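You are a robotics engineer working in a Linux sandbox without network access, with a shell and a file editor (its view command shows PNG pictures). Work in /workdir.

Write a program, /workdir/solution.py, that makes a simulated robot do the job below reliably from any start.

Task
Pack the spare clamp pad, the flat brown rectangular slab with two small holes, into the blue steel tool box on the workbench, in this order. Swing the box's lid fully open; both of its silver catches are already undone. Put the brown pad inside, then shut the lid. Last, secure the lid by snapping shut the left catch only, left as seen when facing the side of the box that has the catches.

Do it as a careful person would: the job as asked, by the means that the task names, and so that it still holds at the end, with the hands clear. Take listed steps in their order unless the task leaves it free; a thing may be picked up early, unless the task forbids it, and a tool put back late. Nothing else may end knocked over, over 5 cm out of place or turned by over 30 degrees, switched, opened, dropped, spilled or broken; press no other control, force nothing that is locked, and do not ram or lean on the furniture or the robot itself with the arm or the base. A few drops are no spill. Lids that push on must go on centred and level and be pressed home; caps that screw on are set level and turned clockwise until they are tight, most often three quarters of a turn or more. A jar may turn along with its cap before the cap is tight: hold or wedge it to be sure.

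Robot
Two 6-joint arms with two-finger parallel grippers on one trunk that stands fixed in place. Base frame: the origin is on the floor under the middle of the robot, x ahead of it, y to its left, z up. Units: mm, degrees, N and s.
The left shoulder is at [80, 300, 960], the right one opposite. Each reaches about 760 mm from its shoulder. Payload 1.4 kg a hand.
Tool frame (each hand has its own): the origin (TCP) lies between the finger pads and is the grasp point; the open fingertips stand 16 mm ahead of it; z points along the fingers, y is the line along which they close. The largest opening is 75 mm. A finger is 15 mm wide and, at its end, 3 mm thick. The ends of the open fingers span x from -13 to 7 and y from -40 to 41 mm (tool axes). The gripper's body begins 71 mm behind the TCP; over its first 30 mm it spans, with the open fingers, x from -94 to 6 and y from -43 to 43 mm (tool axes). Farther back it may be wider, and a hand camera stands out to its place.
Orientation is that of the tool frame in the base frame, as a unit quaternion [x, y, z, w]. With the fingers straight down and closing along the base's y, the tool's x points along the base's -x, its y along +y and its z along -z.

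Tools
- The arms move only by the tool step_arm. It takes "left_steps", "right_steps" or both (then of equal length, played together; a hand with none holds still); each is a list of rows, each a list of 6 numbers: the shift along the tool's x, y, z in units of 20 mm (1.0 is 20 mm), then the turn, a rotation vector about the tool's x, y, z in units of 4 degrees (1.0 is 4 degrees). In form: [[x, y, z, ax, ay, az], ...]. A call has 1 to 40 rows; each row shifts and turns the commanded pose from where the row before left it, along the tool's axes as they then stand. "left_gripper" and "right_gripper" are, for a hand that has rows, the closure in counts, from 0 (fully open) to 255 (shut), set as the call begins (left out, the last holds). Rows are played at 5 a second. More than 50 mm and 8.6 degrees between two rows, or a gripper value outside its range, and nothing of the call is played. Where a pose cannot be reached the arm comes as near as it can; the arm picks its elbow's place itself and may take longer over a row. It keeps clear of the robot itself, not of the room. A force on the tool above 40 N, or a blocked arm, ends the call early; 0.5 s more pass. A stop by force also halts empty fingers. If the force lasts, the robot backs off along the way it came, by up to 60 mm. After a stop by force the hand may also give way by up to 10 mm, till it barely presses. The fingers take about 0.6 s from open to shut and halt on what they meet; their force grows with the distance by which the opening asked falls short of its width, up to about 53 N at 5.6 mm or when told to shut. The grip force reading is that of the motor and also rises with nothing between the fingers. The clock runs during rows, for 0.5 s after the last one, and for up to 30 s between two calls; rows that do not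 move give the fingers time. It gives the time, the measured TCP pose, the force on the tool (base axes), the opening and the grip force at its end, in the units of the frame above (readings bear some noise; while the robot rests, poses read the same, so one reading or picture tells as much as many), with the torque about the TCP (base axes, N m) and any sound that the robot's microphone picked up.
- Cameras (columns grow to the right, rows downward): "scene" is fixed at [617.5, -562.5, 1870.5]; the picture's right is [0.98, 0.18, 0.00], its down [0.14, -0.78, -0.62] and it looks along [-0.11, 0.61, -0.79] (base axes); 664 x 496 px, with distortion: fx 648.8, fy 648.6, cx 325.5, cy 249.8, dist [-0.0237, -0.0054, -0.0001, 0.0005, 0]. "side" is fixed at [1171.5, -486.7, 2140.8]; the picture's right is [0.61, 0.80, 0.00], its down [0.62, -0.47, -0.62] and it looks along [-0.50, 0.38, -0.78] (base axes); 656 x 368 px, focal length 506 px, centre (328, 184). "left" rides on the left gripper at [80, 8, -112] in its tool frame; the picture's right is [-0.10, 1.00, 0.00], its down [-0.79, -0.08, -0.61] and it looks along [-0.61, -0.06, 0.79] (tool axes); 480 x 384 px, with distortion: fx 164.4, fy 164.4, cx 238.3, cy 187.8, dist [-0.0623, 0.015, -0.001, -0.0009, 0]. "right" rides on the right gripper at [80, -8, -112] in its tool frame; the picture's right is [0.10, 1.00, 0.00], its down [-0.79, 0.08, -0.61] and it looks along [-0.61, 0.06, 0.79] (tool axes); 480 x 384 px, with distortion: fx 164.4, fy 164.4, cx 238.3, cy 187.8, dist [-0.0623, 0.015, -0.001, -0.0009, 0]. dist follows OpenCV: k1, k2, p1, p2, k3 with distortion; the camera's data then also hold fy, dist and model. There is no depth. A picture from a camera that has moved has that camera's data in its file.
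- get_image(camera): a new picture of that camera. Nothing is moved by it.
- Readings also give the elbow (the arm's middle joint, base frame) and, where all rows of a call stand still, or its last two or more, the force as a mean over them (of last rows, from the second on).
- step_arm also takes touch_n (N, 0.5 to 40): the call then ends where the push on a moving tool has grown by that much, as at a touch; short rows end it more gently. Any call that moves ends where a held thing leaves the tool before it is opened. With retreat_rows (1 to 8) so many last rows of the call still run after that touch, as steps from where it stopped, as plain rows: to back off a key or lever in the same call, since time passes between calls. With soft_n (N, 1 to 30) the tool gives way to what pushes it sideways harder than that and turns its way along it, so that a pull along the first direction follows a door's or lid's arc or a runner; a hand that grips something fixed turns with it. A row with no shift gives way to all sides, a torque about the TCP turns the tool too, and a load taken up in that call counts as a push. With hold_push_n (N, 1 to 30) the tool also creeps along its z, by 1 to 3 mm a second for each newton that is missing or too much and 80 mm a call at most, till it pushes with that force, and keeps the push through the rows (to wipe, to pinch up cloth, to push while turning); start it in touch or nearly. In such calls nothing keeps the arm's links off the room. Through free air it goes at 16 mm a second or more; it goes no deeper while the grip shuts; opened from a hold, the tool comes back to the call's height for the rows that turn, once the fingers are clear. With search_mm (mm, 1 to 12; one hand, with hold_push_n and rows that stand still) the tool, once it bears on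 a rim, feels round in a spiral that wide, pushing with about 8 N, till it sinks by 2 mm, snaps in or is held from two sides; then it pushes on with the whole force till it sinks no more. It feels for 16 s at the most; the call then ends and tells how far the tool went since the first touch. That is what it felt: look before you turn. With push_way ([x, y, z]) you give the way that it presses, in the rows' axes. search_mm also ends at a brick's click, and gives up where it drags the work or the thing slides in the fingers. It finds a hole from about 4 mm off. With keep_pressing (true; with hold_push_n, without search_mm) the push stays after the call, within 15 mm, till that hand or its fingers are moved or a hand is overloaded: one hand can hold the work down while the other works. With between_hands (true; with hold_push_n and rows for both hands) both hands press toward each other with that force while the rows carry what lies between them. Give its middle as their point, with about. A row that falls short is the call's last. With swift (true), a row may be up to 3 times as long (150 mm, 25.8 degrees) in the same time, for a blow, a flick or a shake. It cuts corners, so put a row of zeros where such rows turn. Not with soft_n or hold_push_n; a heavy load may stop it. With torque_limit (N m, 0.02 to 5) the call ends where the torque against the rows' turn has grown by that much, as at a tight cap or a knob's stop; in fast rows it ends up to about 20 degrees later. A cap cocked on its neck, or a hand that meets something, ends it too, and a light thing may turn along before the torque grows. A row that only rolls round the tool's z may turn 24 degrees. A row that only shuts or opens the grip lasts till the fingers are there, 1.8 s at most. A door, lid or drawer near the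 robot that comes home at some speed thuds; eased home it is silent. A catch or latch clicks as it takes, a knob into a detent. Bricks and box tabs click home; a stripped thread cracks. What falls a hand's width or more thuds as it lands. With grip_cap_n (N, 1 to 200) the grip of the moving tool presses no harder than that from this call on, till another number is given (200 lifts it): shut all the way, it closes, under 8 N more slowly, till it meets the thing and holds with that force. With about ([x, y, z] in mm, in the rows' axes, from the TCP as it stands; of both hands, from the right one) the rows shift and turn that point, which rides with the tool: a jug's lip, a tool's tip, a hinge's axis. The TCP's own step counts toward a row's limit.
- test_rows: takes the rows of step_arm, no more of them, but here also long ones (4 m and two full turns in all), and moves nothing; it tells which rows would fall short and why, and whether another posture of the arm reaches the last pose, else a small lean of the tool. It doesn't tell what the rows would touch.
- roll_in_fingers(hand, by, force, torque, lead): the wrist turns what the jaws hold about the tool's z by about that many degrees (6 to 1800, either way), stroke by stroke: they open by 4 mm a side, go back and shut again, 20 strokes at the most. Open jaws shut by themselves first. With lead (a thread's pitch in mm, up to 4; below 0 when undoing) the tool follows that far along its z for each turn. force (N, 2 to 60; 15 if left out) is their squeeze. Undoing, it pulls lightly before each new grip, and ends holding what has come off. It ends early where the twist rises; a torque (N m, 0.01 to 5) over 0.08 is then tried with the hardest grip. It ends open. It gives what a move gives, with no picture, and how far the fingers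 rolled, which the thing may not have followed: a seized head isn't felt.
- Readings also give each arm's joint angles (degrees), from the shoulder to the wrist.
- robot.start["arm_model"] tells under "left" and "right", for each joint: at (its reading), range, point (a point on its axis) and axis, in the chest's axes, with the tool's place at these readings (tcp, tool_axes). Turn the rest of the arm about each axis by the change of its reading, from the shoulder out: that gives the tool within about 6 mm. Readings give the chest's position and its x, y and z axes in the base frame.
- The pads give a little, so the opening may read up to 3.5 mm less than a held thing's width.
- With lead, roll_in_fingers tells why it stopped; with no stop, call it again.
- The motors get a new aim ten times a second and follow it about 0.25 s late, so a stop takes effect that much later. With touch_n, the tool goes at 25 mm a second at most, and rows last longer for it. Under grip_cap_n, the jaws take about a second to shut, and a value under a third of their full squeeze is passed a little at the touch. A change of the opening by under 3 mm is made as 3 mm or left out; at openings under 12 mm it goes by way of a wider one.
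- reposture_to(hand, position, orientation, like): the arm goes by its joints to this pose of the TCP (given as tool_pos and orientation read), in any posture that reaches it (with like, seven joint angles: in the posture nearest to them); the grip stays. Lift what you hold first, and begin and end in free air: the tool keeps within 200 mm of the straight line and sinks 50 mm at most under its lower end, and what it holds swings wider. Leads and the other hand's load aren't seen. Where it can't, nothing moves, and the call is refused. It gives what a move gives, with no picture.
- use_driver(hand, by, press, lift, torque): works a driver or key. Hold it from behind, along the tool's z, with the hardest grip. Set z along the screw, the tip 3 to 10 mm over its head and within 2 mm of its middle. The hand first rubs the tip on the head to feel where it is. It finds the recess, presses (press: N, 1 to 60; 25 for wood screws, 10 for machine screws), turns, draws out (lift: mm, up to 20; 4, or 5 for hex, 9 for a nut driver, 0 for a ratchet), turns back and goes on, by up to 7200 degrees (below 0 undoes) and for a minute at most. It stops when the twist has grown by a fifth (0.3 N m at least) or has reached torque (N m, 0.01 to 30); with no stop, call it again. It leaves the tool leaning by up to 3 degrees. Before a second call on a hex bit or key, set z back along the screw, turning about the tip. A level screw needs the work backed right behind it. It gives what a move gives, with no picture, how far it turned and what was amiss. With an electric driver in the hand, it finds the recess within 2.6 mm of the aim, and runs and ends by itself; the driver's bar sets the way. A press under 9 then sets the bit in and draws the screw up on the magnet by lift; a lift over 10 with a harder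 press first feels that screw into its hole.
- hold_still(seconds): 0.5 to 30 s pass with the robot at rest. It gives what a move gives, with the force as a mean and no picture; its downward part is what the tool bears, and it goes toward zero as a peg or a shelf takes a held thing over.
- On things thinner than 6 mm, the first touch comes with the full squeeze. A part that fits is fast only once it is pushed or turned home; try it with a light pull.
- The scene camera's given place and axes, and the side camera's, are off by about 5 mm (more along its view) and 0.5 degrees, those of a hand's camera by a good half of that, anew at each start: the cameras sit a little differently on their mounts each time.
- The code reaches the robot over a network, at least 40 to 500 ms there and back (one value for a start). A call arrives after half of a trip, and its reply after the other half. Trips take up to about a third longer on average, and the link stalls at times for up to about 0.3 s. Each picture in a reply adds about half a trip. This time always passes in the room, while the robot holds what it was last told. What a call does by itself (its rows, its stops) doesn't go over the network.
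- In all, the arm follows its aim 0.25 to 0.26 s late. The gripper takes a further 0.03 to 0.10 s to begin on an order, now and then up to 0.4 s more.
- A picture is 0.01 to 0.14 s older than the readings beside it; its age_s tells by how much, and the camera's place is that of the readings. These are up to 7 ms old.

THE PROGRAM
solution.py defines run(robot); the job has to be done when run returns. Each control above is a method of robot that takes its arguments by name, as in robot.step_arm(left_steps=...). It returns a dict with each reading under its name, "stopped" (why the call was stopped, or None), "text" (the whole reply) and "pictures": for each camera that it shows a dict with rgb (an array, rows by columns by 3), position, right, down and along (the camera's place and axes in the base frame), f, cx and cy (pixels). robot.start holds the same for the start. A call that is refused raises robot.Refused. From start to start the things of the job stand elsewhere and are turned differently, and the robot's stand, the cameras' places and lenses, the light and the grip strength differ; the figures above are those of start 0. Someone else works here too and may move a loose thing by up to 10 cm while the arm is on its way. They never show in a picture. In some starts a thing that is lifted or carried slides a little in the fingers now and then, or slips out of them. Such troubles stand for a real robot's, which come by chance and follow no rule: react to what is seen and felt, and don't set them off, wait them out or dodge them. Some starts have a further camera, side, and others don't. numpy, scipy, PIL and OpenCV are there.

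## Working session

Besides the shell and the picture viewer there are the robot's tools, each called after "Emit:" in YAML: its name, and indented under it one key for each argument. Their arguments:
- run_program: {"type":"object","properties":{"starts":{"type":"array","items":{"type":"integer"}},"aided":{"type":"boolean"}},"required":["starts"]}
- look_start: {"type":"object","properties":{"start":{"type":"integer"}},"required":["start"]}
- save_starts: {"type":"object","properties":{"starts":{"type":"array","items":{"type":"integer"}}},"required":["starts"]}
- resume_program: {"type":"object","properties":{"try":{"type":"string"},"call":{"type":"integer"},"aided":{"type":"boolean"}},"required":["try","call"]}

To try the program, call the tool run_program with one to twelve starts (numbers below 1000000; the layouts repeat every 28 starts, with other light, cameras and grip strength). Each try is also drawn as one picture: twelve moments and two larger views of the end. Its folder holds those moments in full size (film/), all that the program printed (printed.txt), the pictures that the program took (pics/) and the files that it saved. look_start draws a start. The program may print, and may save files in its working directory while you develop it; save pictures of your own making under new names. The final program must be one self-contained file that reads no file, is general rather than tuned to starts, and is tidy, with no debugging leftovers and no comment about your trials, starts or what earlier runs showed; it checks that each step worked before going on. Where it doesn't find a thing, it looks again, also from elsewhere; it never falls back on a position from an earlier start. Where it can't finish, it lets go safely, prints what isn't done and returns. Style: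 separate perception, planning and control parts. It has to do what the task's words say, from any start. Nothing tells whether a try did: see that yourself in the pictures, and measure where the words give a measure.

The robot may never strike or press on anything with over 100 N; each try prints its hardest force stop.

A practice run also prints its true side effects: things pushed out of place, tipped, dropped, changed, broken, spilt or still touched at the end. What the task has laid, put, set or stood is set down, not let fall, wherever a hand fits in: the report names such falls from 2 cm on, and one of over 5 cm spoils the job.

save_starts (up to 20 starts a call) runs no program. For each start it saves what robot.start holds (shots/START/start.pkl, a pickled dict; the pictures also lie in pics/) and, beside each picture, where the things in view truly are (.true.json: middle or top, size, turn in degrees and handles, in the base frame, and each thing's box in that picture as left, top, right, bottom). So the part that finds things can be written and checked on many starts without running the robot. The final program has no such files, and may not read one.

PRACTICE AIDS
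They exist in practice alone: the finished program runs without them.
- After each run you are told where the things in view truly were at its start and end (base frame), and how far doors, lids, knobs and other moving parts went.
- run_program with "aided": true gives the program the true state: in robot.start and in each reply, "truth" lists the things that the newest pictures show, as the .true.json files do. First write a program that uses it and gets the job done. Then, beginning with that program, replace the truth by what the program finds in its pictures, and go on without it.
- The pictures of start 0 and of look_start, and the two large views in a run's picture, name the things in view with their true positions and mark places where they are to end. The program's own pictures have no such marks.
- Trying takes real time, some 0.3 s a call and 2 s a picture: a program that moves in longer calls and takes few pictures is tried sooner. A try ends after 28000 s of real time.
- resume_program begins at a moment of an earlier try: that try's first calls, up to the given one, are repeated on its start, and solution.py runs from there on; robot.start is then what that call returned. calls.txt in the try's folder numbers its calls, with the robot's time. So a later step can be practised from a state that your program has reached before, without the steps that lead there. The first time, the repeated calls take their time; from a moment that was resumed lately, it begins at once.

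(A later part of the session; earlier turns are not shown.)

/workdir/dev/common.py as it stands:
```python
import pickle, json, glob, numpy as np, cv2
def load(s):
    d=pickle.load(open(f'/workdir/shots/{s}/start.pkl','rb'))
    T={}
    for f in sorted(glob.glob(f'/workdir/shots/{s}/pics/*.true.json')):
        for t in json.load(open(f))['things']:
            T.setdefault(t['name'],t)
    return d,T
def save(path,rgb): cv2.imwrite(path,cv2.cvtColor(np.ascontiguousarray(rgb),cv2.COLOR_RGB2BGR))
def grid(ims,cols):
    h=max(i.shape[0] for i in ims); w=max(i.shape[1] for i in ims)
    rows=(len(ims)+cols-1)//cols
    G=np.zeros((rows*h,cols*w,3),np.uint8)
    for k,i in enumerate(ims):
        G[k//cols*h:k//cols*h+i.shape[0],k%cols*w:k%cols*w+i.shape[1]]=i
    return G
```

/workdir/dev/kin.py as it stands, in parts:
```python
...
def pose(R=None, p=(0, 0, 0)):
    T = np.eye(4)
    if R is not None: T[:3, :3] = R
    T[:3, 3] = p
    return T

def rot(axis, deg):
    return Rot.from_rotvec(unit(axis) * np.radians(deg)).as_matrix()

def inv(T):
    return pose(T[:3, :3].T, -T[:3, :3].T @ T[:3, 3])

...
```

```bash
cd /workdir; ls runs/003_start0 runs/003_start0/*/; cut -c1-400 runs/003_start0/printed.txt; cut -c1-150 runs/003_start0/calls.txt
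```

```text
runs/003_start0:
calls.txt
film
film.png
log.pkl
pics
printed.txt
solution.py

runs/003_start0/film/:
00_0s.png
01_5s.png
02_10s.png
03_10s.png
04_11s.png
05_15s.png
06_18s.png
07_23s.png
08_27s.png
09_27s.png
10_32s.png
11_33s.png

runs/003_start0/pics/:
000_left.json
000_left.png
000_right.json
000_right.png
000_scene.json
000_scene.png
000_side.json
000_side.png
008_right.json
008_right.png
010_scene.json
010_scene.png
012_right.json
012_right.png
013_scene.json
013_scene.png
015_left.json
015_left.png
016_scene.json
016_scene.png
018_right.json
018_right.png
019_scene.json
019_scene.png
020_side.json
020_side.png
022_right.json
022_right.png
023_scene.json
023_scene.png
025_right.json
025_right.png
026_scene.json
026_scene.png
left t 2.1 n 9 err [ 14.3  -0.3 -68.7] [-0.1  0.2  0.1] F [2.5, 0.5, -1.1] None [] q [-0.4, 19.6, 0.0, 73.0, 87.2, 89.7, -0.3] [ -0.4  22.2  52.6 104.7  89.8  -0.4]
right t 4.3 n 9 err [ 12.6   0.5 -69. ] [-0.  1. -0.] F [0.5, -0.1, -1.9] None [] q [0.3, 19.9, 0.0, 73.3, 87.7, 90.1, -0.1] [  0.3  22.   53.4 104.5  90.1  -0.2]
clock: 4.3
left_tool_pos: [373.1, 301.3, 1016.9]
left_orientation: [-0.001, 1.0, -0.003, 0.002]
left_wrist_force: [0.6, -0.2, -1.9]
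left_moment: [0.0, -0.09, 0.01]
left_opening: 75.0
left_grasp_force: 0.1
left_joint angles: [-0.4, 19.6, 0.0, 73.0, 87.2, 89.7, -0.3]
left_elbow: [168.9, 301.1, 1208.9]
right_tool_pos: [370.1, -298.4, 1015.1]
right_orientation: [-0.004, 1.0, -0.001, -0.008]
right_wrist_force: [0.5, -0.1, -1.9]
right_moment: [0.01, -0.03, 0.03]
right_opening: 75.0
right_grasp_force: 0.1
right_joint angles: [0.3, 19.9, 0.0, 73.3, 87.7, 90.1, -0.1]
right_elbow: [169.9, -299.1, 1207.9]
right hand out of reach, approached as far as the arm can: row 7 (row 7: joint 4 at its end (1 is at the shoulder); short by 19.0 mm and 0.0 degrees)
right joints allow a turn about the tool's z of: [120.0, -120.0]
chest position: [-0.1, -0.0, 959.9]
chest axes: [[1.0, 0.0, 0.0], [0.0, 1.0, 0.0], [0.0, 0.0, 1.0]]
dict_keys(['stopped', 'text', 'clock', 'left_tool_pos', 'left_orientation', 'left_wrist_force', 'left_moment', 'left_opening', 'left_grasp_force', 'left_joint angles', 'left_elbow', 'right_tool_pos', 'right_orientation', 'right_wrist_force', 'right_moment', 'right_opening', 'right_grasp_force', 'right_joint angles', 'right_elbow', 'right hand out of reach, approached as far as the arm can', "right
right t 5.3 n 1 err [ 12.6   0.5 -69. ] [-0.  1. -0.] F [-0.7, 0.5, -1.6] None [] q [0.3, 19.9, 0.0, 73.3, 87.7, 90.1, -0.1] [  0.3  22.   53.4 104.5  90.1  -0.2]
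right t 6.3 n 1 err [ 12.7   0.5 -68.9] [-0.  1. -0.] F [1.4, 0.8, -1.9] None [] q [0.3, 19.9, 0.0, 73.3, 87.7, 90.1, -0.1] [  0.3  22.   53.4 104.5  90.1  -0.2]
right t 7.3 n 1 err [ 12.7   0.5 -68.8] [-0.   0.9 -0. ] F [0.5, 0.7, -0.6] None [] q [0.3, 19.9, 0.0, 73.3, 87.7, 90.1, -0.1] [  0.3  22.   53.4 104.5  90.1  -0.2]
right t 10.1 n 10 err [ 13.1  -1.4 -68.3] [0.2 0.5 0.2] F [4.5, -0.1, 1.8] None [] q [7.4, 10.3, 0.0, 90.2, 35.2, 94.9, 5.2] [ 8.1 10.  75.  50.3 95.7  5.7]
right t 13.9 n 11 err [  8.8   1.  -63.2] [-0.2  0.4 -0.2] F [-4.4, 0.3, -1.3] None [] q [3.5, 17.5, 0.0, 93.5, 8.9, 52.7, -19.1] [  3.4  15.2  82.4  22.   52.3 -19.1]
left t 17.4 n 15 err [-28.8  53.3 -89.5] [1.  9.3 5.7] F [-5.6, 2.7, -4.9] None [] q [17.6, 38.1, 0.0, 20.5, 83.3, 89.5, 2.6] [22.8 37.8 13.8 81.3 90.7  0.7]
right t 22.7 n 18 err [  9.6  -0.1 -61.9] [0.2 0.3 0.3] F [-3.2, -0.5, -1.2] None [] q [13.0, 15.1, 0.0, 83.0, -7.9, 102.7, -89.7] [ 13.4  16.2  67.6   6.3 103.4 -90. ]
right t 26.3 n 8 err [  7.7   1.2 -58.1] [-0.2 -0.7 -0.3] F [-5.5, 0.6, -5.3] None [] q [5.7, 26.9, 0.0, 35.7, 26.7, 96.0, -59.7] [  5.5  33.1  13.8  43.1  95.5 -59.5]
right t 31.5 n 18 err [ 15.1   0.  -68.7] [-0.3  0.8 -0.3] F [3.4, 0.5, 2.8] None [] q [-3.0, 20.2, 0.0, 56.4, 14.2, 87.3, 30.2] [-3.2 35.1 13.8 41.2 86.8 30.5]
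taken
dict_keys(['stopped', 'text', 'taken', 'truth', 'pictures'])
{'stopped': None, 'text': 'right hand would fall short: row 1 (row 1: the arm is stretched; short by 146.0 mm and 0.0 degrees; no clear posture reaches the last pose from here)', 'right hand would fall short': 'row 1 (row 1: the arm is stretched; short by 146.0 mm and 0.0 degrees; no clear posture reaches the last pose from here)', 'truth': [{'name': 'tool box lid', 'centre': [655.0, 38.0, 1051.0]
1 2.1 s step_arm
2 4.3 s step_arm
3 5.3 s step_arm
4 6.3 s step_arm
5 7.3 s step_arm
6 10.1 s step_arm
7 10.3 s get_image
8 10.7 s get_image
9 13.9 s step_arm
10 14.1 s get_image
11 14.5 s get_image
12 17.4 s step_arm
13 17.8 s get_image
14 18.2 s get_image
15 22.7 s step_arm
16 22.9 s get_image
17 23.4 s get_image
18 23.7 s get_image
19 26.3 s step_arm
20 26.6 s get_image
21 26.9 s get_image
22 31.5 s step_arm
23 31.8 s get_image
24 32.3 s get_image
25 32.7 s test_rows
```

View /workdir/runs/003_start0/film.png

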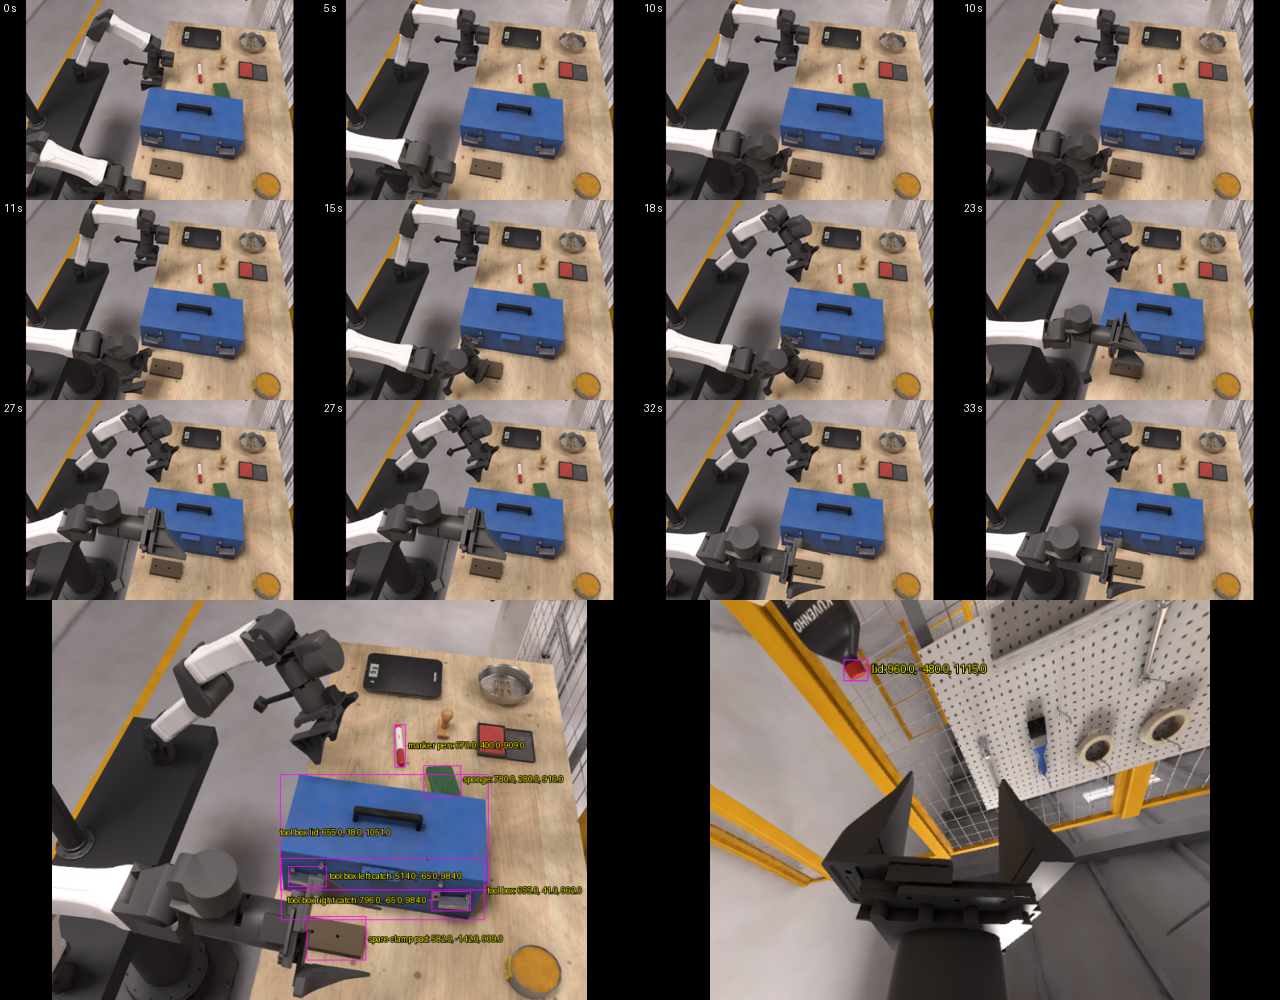

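```bash
cd /workdir/dev; cat >> common.py <<'E'
def log(run):
    f=glob.glob(f'/workdir/runs/{run:03d}_*/log.pkl') if isinstance(run,int) else [f'/workdir/runs/{run}/log.pkl']
    return pickle.load(open(f[0],'rb'))
def pics(run):
    out=[];last=None
    for i,(n,k,o) in enumerate(log(run)):
        if 'left_tool_pos' in o: last=o
        for c,p in o['pictures'].items(): out.append((i,c,p,last,o.get('truth')))
    return out
E
python3 -c "
from common import *
P=pics(3)
ims=[cv2.resize(p['rgb'],None,fx=2,fy=2,interpolation=cv2.INTER_CUBIC) for i,c,p,l,t in P if c in('left','right') and i>0]
save('../view/z.png',grid([ims[0],ims[1],ims[2],ims[4]],2))
"
```

```text
(no output)
```

View /workdir/view/z.png

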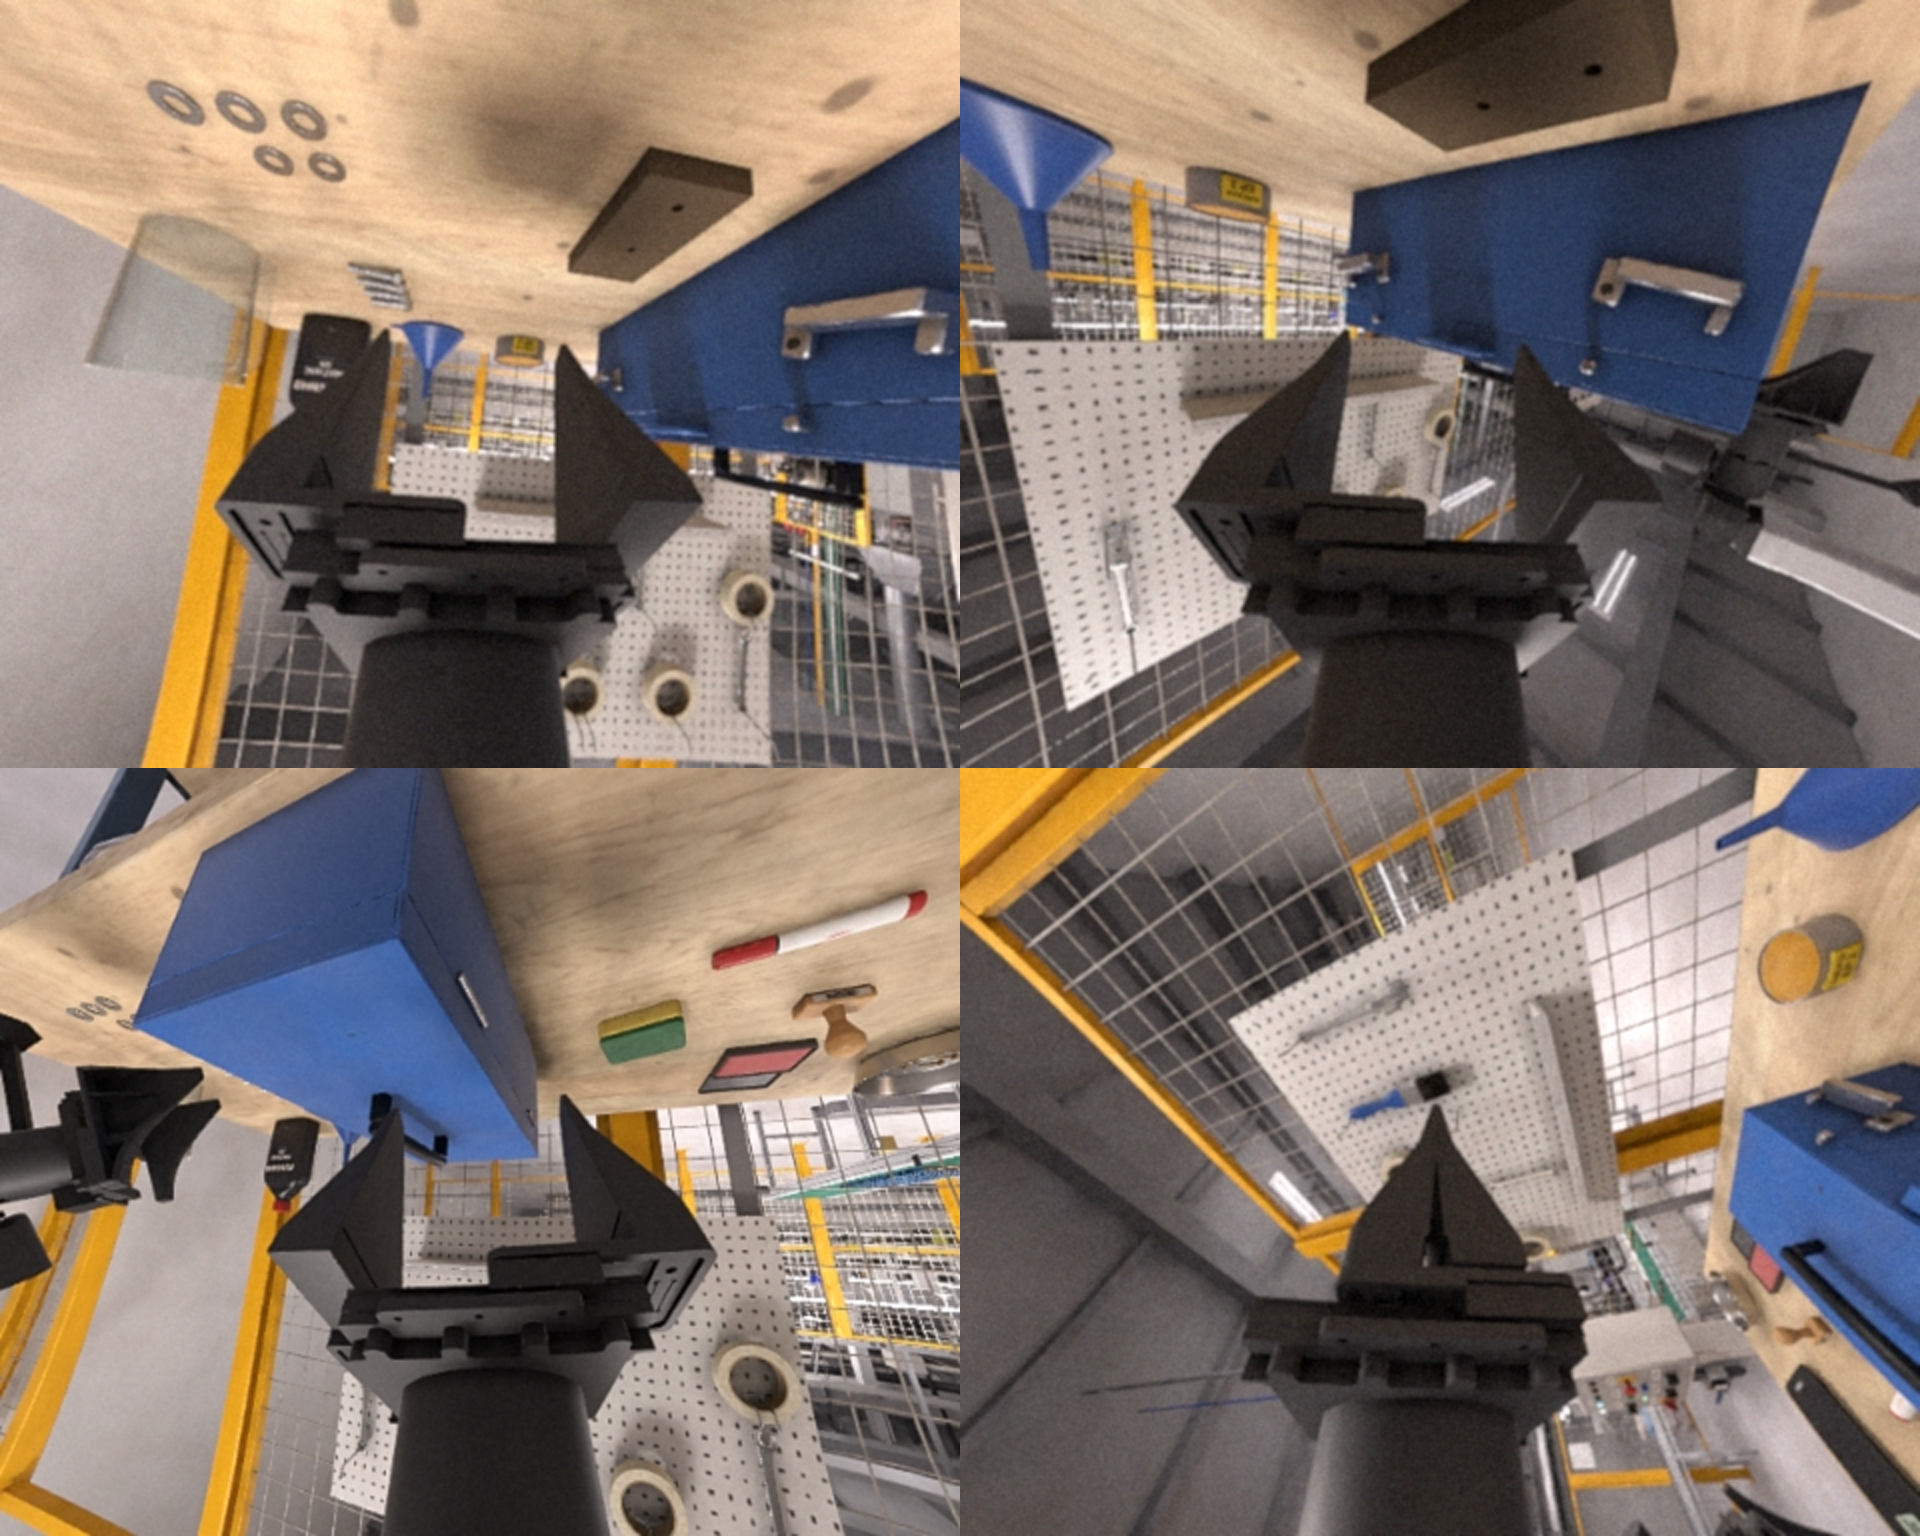

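```bash
cd /workdir/dev; cat > vis.py <<'E'
import numpy as np, cv2
from kin import *
from scipy.optimize import least_squares

def apply(T,P): return np.asarray(P,float)@T[:3,:3].T+T[:3,3]
def twist(v): return pose(Rot.from_rotvec(np.radians(v[3:])).as_matrix(),v[:3])
class View:
    def __init__(s,p):
        s.rgb=p['rgb']; s.h,s.w=s.rgb.shape[:2]
        R=np.column_stack([p['right'],p['down'],p['along']]); u,_,vt=np.linalg.svd(R)
        s.T=pose(u@vt,p['position']); s.f=np.array([p['f'],p.get('fy',p['f'])]); s.c=np.array([p['cx'],p['cy']],float)
        s.dist=np.asarray(p.get('dist',np.zeros(5)),float)
        s.img=cv2.GaussianBlur(s.rgb.astype(np.float32),(0,0),0.7)
    def project(s,P,T=None):
        Q=apply(inv(s.T if T is None else T),P); z=np.maximum(Q[...,2],1.0)
        x,y=Q[...,0]/z,Q[...,1]/z; r2=np.minimum(x*x+y*y,6.0 if s.f[0]<300 else 1.5); k1,k2,p1,p2,k3=s.dist
        g=1+r2*(k1+r2*(k2+r2*k3))
        return np.stack([x*g+2*p1*x*y+p2*(r2+2*x*x),y*g+p1*(r2+2*y*y)+2*p2*x*y],-1)*s.f+s.c
    def rays(s,uv,T=None):
        K=np.array([[s.f[0],0,s.c[0]],[0,s.f[1],s.c[1]],[0,0,1]])
        n=cv2.undistortPointsIter(np.asarray(uv,float).reshape(-1,1,2),K,s.dist,None,None,(3,30,1e-6)).reshape(-1,2)
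        return np.c_[n,np.ones(len(n))]@(s.T if T is None else T)[:3,:3].T
    def sample(s,uv):
        return cv2.remap(s.img,uv[...,0].astype(np.float32),uv[...,1].astype(np.float32),cv2.INTER_LINEAR,borderMode=cv2.BORDER_REPLICATE)
def block_edges(lo,hi):
    E=[];b=np.array([lo,hi],float)
    for ax in range(3):
        u,v=[a for a in range(3) if a!=ax]
        for i in(0,1):
            for j in (0,1):
                A=np.zeros(3);A[u]=b[i,u];A[v]=b[j,v];B=A.copy();A[ax]=b[0,ax];B[ax]=b[1,ax]
                E.append((A,B,np.eye(3)[u]*(2*i-1),np.eye(3)[v]*(2*j-1)))
    return E
def draw(im,v,Tobj,blocks,k,T=None,col=(255,255,0)):
    for lo,hi in blocks:
        for A,B,_,_ in block_edges(lo,hi):
            P=apply(Tobj,np.linspace(A,B,40)); ok=apply(inv(v.T if T is None else T),P)[:,2]>10
            uv=(v.project(P[ok],T)+0.5)*k-0.5; uv=uv[(np.abs(uv)<8000).all(1)]
            if len(uv)>1: cv2.polylines(im,[np.round(uv*16).astype(np.int32)],False,col,1,cv2.LINE_AA,4)
def big(v,k): return cv2.resize(v.rgb,None,fx=k,fy=k,interpolation=cv2.INTER_CUBIC)
def blue(c):
    return np.clip(((c[...,2]-c[...,0])/(c[...,2]+c[...,0]+20)-0.12)/0.12,0,1)
def outline(v,Tcam,Tobj,lo,hi,step=5,creases=False):
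    eye=apply(inv(Tobj),Tcam[:3,3]); P=[];N=[];K=[]
    for A,B,n1,n2 in block_edges(lo,hi):
        a,b=(eye-A)@n1>0,(eye-A)@n2>0
        if not(a or b) or (a and b and not creases): continue
        S=A+np.linspace(0.01,0.99,300)[:,None]*(B-A); W=apply(Tobj,S)
        uv=v.project(W,Tcam); ok=(apply(inv(Tcam),W)[:,2]>15)&(uv>4).all(1)&(uv<[v.w-5,v.h-5]).all(1)
        if ok.sum()<3: continue
        S,uv=S[ok],uv[ok]; t=np.gradient(uv,axis=0); L=np.linalg.norm(t,axis=1); n=t[:,::-1]*[1,-1]/L[:,None]
        o=v.project(apply(Tobj,S+n1+n2),Tcam)-uv; n*=np.sign((o*n).sum(1))[:,None]
        _,idx=np.unique((np.cumsum(L)/step).astype(int),return_index=True)
        P.append(S[idx]);N.append(n[idx]);K.append(np.full(len(idx),a and b))
    if not P: return np.zeros((0,3)),np.zeros((0,2)),np.zeros(0,bool)
    return np.vstack(P),np.vstack(N),np.concatenate(K)
def find_edges(v,uv,n,reach,member,crease):
    t=np.arange(-reach-3,reach+3.01,0.5); tang=n[:,::-1]*[1,-1]
    base=uv[:,None]+t[None,:,None]*n[:,None]
    prof=sum(v.sample(base+k*tang[:,None]) for k in(-1.5,0,1.5))/3
    g=np.linalg.norm(prof[:,7:-5]-prof[:,5:-7],axis=2)
    m=member(prof); w=np.where(crease[:,None],m[:,1:-11]*m[:,11:-1],m[:,1:-11]*(1-m[:,11:-1]))
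    peak=np.zeros_like(g,bool); peak[:,1:-1]=(g[:,1:-1]>=g[:,:-2])&(g[:,1:-1]>g[:,2:])
    sc=g*w*peak; i=np.clip(sc.argmax(1),1,g.shape[1]-2); r=np.arange(len(i))
    a,b,c=g[r,i-1],g[r,i],g[r,i+1]; d=t[6:-6][i]+0.25*(a-c)/np.minimum(a-2*b+c,-1e-6)
    ok=(sc[r,i]>2.5)&(w[r,i]>0.4)
    return uv+n*np.where(ok,d,0)[:,None],ok
def fit_cam(v,objs,T0=None,reaches=(25,15,8,4,3),sig=(15,15,15,6,6,6)):
    T0=v.T if T0 is None else T0; x=np.zeros(6); sig=np.array(sig,float)
    for reach in reaches:
        T=T0@twist(x); W=[];N=[];U=[]
        for Tobj,lo,hi,member in objs:
            P,n,k=outline(v,T,Tobj,lo,hi,creases=reach<5)
            if not len(P): continue
            w=apply(Tobj,P); u,ok=find_edges(v,v.project(w,T),n,reach,member,k); W.append(w[ok]);N.append(n[ok]);U.append(u[ok])
        W,N,U=np.vstack(W),np.vstack(N),np.vstack(U)
        res=lambda x:((v.project(W,T0@twist(x))-U)*N).sum(1)
        for sc in (reach/2,reach/4,reach/6):
            r=res(x); J=np.column_stack([(res(x+1e-3*e)-r)/1e-3 for e in np.eye(6)]); wt=1/(1+(r/sc)**2)**2/max(sc,1)**2
            H=J.T@(J*wt[:,None])+np.diag(sig**-2); x=x-np.linalg.solve(H,J.T@(wt*r)+x/sig**2)
    r=res(x)
    return T0@twist(x),(np.abs(r)<1).sum(),np.median(np.abs(r)),np.sqrt(np.diag(np.linalg.inv(H))),U,(W,N,U,r)
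def true_box(T):
    b=T['tool box']; l=T['tool box lid']; X=-np.array(l['axis']); c=np.array(b['centre'])
    if b['tilt']==0: R=rot([0,0,1],b['yaw']); return pose(R,[c[0],c[1],900])
    R=rot([0,0,1],np.degrees(np.arctan2(X[1],X[0])))@rot([1,0,0],-np.degrees(np.arcsin((b['foot_top_z'][1]-1024.5)/190)))
    return pose(R,c-R@[0,0,62.5])
def true_pad(T):
    p=T['spare clamp pad']; return pose(rot([0,0,1],p['yaw']),p['centre'])
BOX=([-190,-95,0],[190,95,150]); PAD=([-60,-31,-9],[60,31,9])
E
cat > t1.py <<'E'
from common import *; from vis import *
np.set_printoptions(precision=2,suppress=True,linewidth=200)
for H in [146,148,150,152,154,156,158]:
  for W in [94,95,96]:
    out=[]
    for s in [0,2,3,7,8,9,10,11,14,19,22,23]:
        d,T=load(s); v=View(d['pictures']['scene'])
        Tc,n,med,sd,U,_=fit_cam(v,[(true_box(T),[-190,-W,0],[190,W,H],blue)],sig=(30,30,30,2,2,2))
        out.append([n,med,*(inv(v.T)@Tc)[:3,3]])
    print(H,W,np.mean(out,0))
E
python3 t1.py
```

```text
146 94 [119.08   0.14   0.06   9.74   3.54]
146 95 [122.58   0.15  -1.63  16.29   0.64]
146 96 [121.5    0.16   1.66  17.41  -3.49]
148 94 [119.92   0.15  -2.43   6.13  -1.54]
148 95 [124.33   0.15   0.65  12.87  -4.04]
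148 96 [131.58   0.15  -1.56  17.24  -6.65]
150 94 [124.08   0.17   0.13   4.2   -4.52]
150 95 [131.83   0.14   0.88   9.69  -7.66]
150 96 [132.58   0.11   0.12  13.72 -10.64]
152 94 [130.     0.17   0.03   1.    -6.9 ]
152 95 [131.83   0.11  -1.39   4.83  -9.35]
152 96 [131.75   0.12  -0.77   9.07 -13.56]
154 94 [131.17   0.13  -1.87  -4.17  -9.43]
154 95 [130.83   0.09   0.83   1.21 -11.78]
154 96 [134.42   0.15   5.91   3.65 -14.59]
156 94 [130.83   0.11  -0.54  -8.1  -12.82]
156 95 [131.75   0.12   0.74  -3.53 -16.26]
156 96 [131.92   0.18   8.12  -0.15 -18.29]
158 94 [131.5    0.12   0.71 -12.74 -16.29]
158 95 [129.67   0.15   3.2   -7.56 -17.72]
158 96 [128.5    0.18  10.13  -1.84 -20.42]
```

```bash
cd /workdir/dev; python3 - <<'E'
import re
s=open('vis.py').read()
s=s.replace("s.img=cv2.GaussianBlur(s.rgb.astype(np.float32),(0,0),0.7)","s.img=cv2.GaussianBlur((s.rgb.astype(np.float32)/255)**GAM,(0,0),0.6)")
s=s.replace("class View:","GAM=2.2\nclass View:")
s=s.replace("""    g=np.linalg.norm(prof[:,7:-5]-prof[:,5:-7],axis=2)
    m=member(prof)""","""    g=np.linalg.norm(prof[:,7:-5]-prof[:,5:-7],axis=2); prof=255*prof**(1/GAM); con=np.linalg.norm(prof[:,9:-3]-prof[:,3:-9],axis=2)/2
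    m=member(prof)""").replace("sc=g*w*peak","sc=con*w*peak")
open('vis.py','w').write(s)
E
cat > t1.py <<'E'
from common import *; from vis import *
np.set_printoptions(precision=2,suppress=True,linewidth=200)
for H in [152,153,154,155,156]:
  for W in [95]:
    out=[]
    for s in [s for s in range(40) if s%28 not in (4,6,24)]:
        d,T=load(s); v=View(d['pictures']['scene'])
        Tc,n,med,sd,U,_=fit_cam(v,[(true_box(T),[-190,-W,0],[190,W,H],blue)],sig=(30,30,30,2,2,2))
        out.append([n,med,*(inv(v.T)@Tc)[:3,3],*((v.T@inv(Tc)@true_box(T))[:3,3]-true_box(T)[:3,3])])
    print(H,W,np.mean(out,0),np.std(out,0))
ims=[]
for i,c,p,l,t in pics(3):
    if c in('left','right') and 0<i<21:
        v=View(p); d,T=load(0); B=true_box(T)
        for H in [152,153,154,155]:
            Tc,n,med,sd,U,_=fit_cam(v,[(B,[-190,-95,0],[190,95,H],blue)])
            M=pose(Rot.from_quat(l[c+'_orientation']).as_matrix(),l[c+'_tool_pos']); Mt=Tc@inv(v.T)@M
            print(i,c,H,n,round(med,2),Mt[:3,3]-M[:3,3],np.degrees(Rot.from_matrix(M[:3,:3].T@Mt[:3,:3]).as_rotvec()),sd)
        im=big(v,2); draw(im,v,B,[([-190,-95,0],[190,95,155])],2,Tc);draw(im,v,B,[([-190,-95,0],[190,95,155])],2,None,(255,0,0)); draw(im,v,true_pad(T),[PAD],2,Tc)
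        for u in U: cv2.circle(im,tuple((u*2+0.5).round().astype(int)),2,(0,255,0),-1)
        ims.append(im)
save('../view/z.png',grid(ims[:4],2))
E
python3 t1.py
```

```text
152 95 [128.83   0.12  -0.63   7.54  -3.12  -5.22   4.07   0.06] [28.17  0.04  8.49  5.66 17.02  9.4  10.17 12.92]
153 95 [129.29   0.1   -0.35   5.58  -4.17  -4.9    4.45  -1.08] [28.19  0.03  7.45  4.68 15.43  8.85  9.43 11.82]
154 95 [129.43   0.08  -0.43   3.69  -5.26  -4.42   4.87  -2.21] [29.24  0.02  4.75  3.31 13.84  8.48  8.31 10.42]
155 95 [128.8    0.08  -0.05   1.41  -6.82  -4.06   5.6   -3.67] [28.63  0.02  4.17  2.98 13.09  8.47  7.87  9.88]
156 95 [128.6    0.09  -0.42  -1.07  -8.95  -3.92   6.68  -5.62] [29.25  0.03  5.66  2.95 13.62  9.13  8.03 10.53]
7 right 152 64 0.43 [ 9.57 -6.6   4.9 ] [ 4.69  0.03 -0.62] [ 3.64  1.69 11.22  0.28  0.8   0.33]
7 right 153 60 0.53 [ 7.82 -7.42  5.59] [ 4.92  0.21 -0.25] [ 4.31  1.76 11.86  0.27  0.91  0.34]
7 right 154 65 0.56 [ 8.2  -8.76  6.82] [ 4.75  0.16 -0.5 ] [ 4.05  1.66 10.95  0.28  0.83  0.34]
7 right 155 64 0.5 [ 6.99 -9.13  7.65] [ 4.81  0.23 -0.35] [ 4.42  1.64 11.02  0.27  0.86  0.33]
10 right 152 85 0.25 [ 2.43  4.13 -1.06] [ 2.39  1.92 -3.01] [2.61 7.1  2.7  1.3  0.32 1.24]
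10 right 153 85 0.22 [ 2.96  2.96 -0.15] [ 2.23  1.95 -3.16] [2.59 7.17 2.95 1.31 0.4  1.24]
10 right 154 83 0.26 [3.   1.74 0.95] [ 2.29  2.05 -3.24] [2.71 7.78 3.58 1.42 0.55 1.34]
10 right 155 85 0.26 [ 2.71 -1.4  -0.55] [ 2.22  1.46 -2.57] [2.7  9.19 4.83 1.66 0.82 1.56]
13 left 152 98 0.09 [-10.92   8.15  -7.24] [ 1.29  2.94 -3.17] [0.7  1.43 1.17 0.19 0.24 0.22]
13 left 153 97 0.1 [-10.87   8.14  -6.36] [ 1.32  2.94 -3.18] [0.8  1.71 1.44 0.22 0.3  0.24]
13 left 154 94 0.09 [-10.87   8.18  -5.32] [ 1.31  2.94 -3.17] [0.81 1.76 1.49 0.22 0.31 0.25]
13 left 155 96 0.1 [-10.89   8.16  -4.31] [ 1.3   2.95 -3.17] [0.83 1.83 1.57 0.23 0.32 0.26]
16 right 152 43 0.07 [ 2.09  5.12 -7.34] [-0.32  1.53 -1.41] [ 1.85  9.45 11.84  1.57  1.01  0.75]
16 right 153 44 0.09 [13.84  2.85 -3.82] [ 1.14  3.1  -1.46] [2.11 8.88 9.12 1.08 0.68 0.52]
16 right 154 44 0.09 [12.36  1.99 -1.94] [ 1.1   3.17 -1.53] [2.25 9.29 9.26 1.14 0.68 0.51]
16 right 155 51 0.11 [14.48  1.37  0.37] [ 0.98  2.81 -1.66] [1.74 8.23 8.77 0.96 0.67 0.52]
20 right 152 63 0.08 [ 1.79  1.13 -3.37] [ 0.4   1.25 -1.45] [7.39 9.13 9.06 0.6  0.59 0.77]
20 right 153 62 0.06 [ 2.64  1.41 -2.74] [ 0.35  1.26 -1.43] [7.36 9.08 8.95 0.6  0.59 0.76]
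20 right 154 62 0.06 [ 2.83  1.46 -2.05] [ 0.34  1.26 -1.39] [7.31 9.05 8.94 0.59 0.59 0.76]
20 right 155 62 0.08 [ 2.9   1.5  -0.99] [ 0.34  1.27 -1.4 ] [7.35 9.04 8.92 0.59 0.6  0.76]
```

View /workdir/view/z.png

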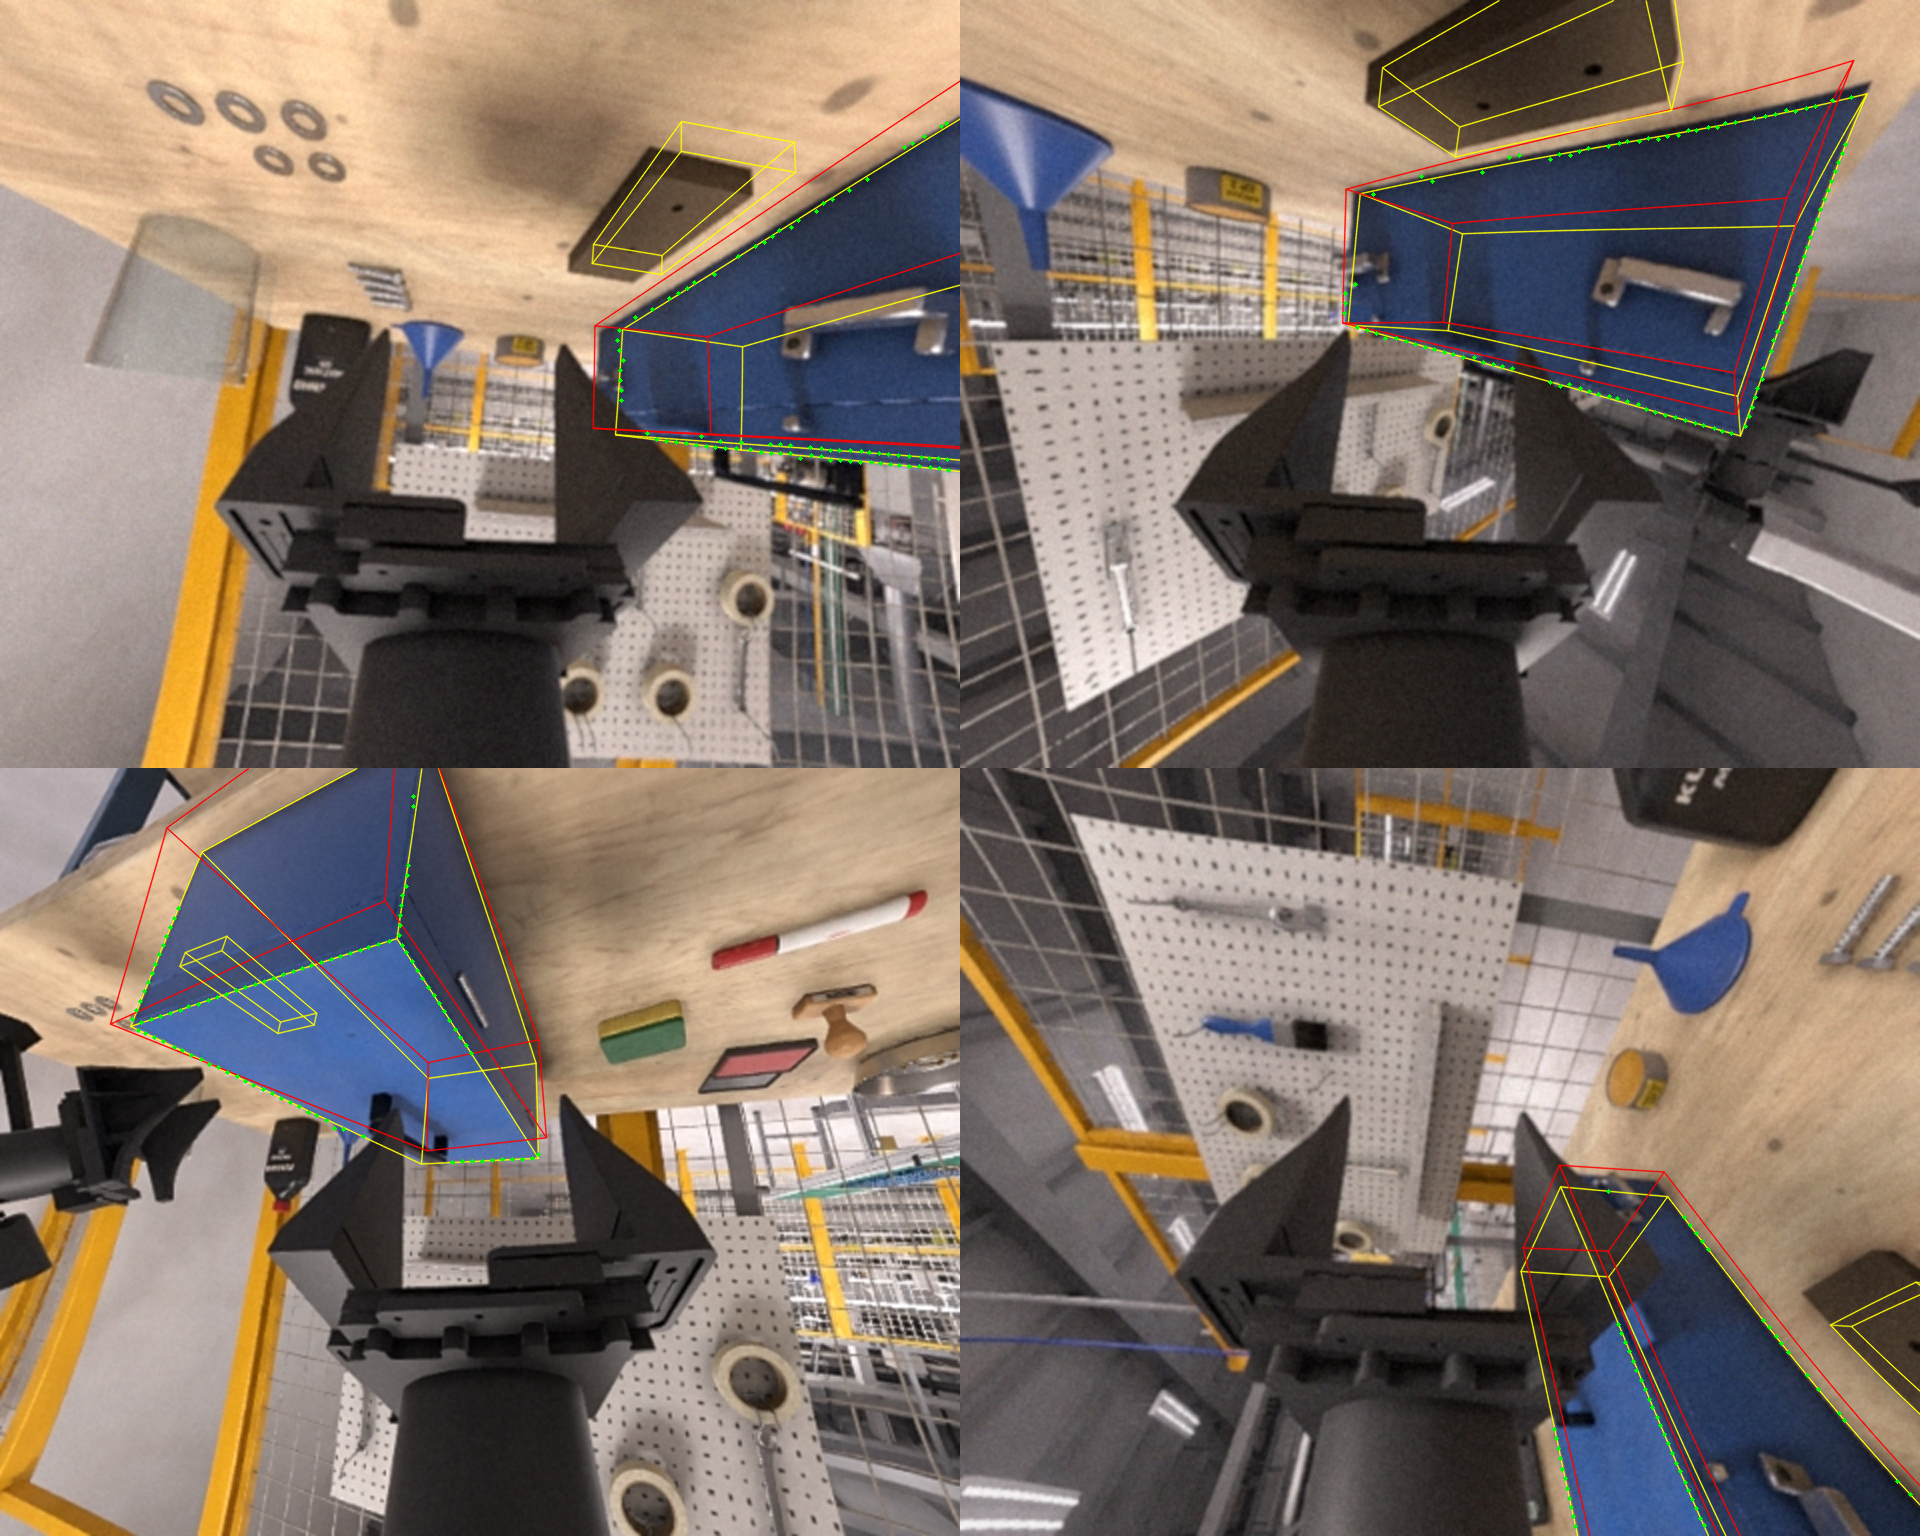

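```bash
cd /workdir/dev; cat > t2.py <<'E'
from common import *; from vis import *
np.set_printoptions(precision=0,suppress=True,linewidth=220)
P=[p for p in pics(3) if p[0]==10][0][2]['rgb']
print(P[55:85,300].T); print(P[105,188:215].T); print(P[50:85,225].T)
d,T=load(0);P=d['pictures']['scene']['rgb']
print(P[365:392,420].T); print(P[385:410,340].T)
ims=[]
for s in range(12):
    d,T=load(s); ims.append(d['pictures']['right']['rgb'])
save('../view/z.png',grid(ims,4))
E
python3 t2.py
```

```text
[[ 71  74  76  68  69  70  84 136 187 200 196 191 192 193 191 193 196 191 144  79  32  25  27  32  36  38  38  36  36  39]
 [ 56  61  63  56  55  54  66 113 158 168 165 162 163 163 164 167 168 163 127  72  34  31  35  41  45  47  50  49  47  50]
 [ 45  48  52  44  41  39  48  92 134 140 134 129 134 131 130 136 140 139 112  69  44  49  60  68  70  71  71  72  74  78]]
[[228 220 220 219 218 219 208 167  98  51  44  43  42  39  40  42  45  43  47  44  43  43  42  43  47  47  48]
 [198 191 190 191 187 186 180 148  89  49  48  51  48  44  48  46  48  47  52  53  51  50  52  55  58  59  58]
 [170 164 162 161 159 163 160 135  88  58  63  66  64  62  66  67  68  67  71  70  69  71  73  78  81  83  83]]
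[[ 82  85  83  87  88  89  87  89  88  89  89  94  92  94 114 159 197 214 216 211 209 208 209 214 214 207 202 196 196 194 193 187 185 191 188]
 [ 62  64  65  69  68  69  69  72  73  71  72  75  73  74  93 137 173 185 186 181 180 181 183 189 187 180 175 169 169 168 168 162 159 165 164]
 [ 47  52  49  54  56  56  54  55  54  55  56  60  57  55  71 110 142 154 154 152 150 151 153 156 153 147 145 140 142 138 139 133 132 137 135]]
[[ 64  63  66  66  63  63  62  60  60  63  58  58  56  51  50  62 125 156 160 168 170 176 182 189 194 199 204]
 [ 68  70  72  70  67  68  67  65  64  66  63  62  59  55  50  55 112 137 139 144 144 151 157 162 167 172 175]
 [ 88  87  89  90  86  88  87  82  82  84  78  76  74  70  60  57 100 116 113 118 117 123 127 131 136 139 142]]
[[219 212 209 210 213 220 217 206 203 204 181 122 110 113 113 117 116 111 113 113 112 111 113 117 115]
 [185 179 173 174 180 186 184 176 171 171 151  94  86  92  92  94  94  90  92  92  90  92  91  92  93]
 [150 145 141 141 147 153 149 141 139 142 126  72  68  74  74  77  76  72  74  72  72  73  74  76  76]]
```

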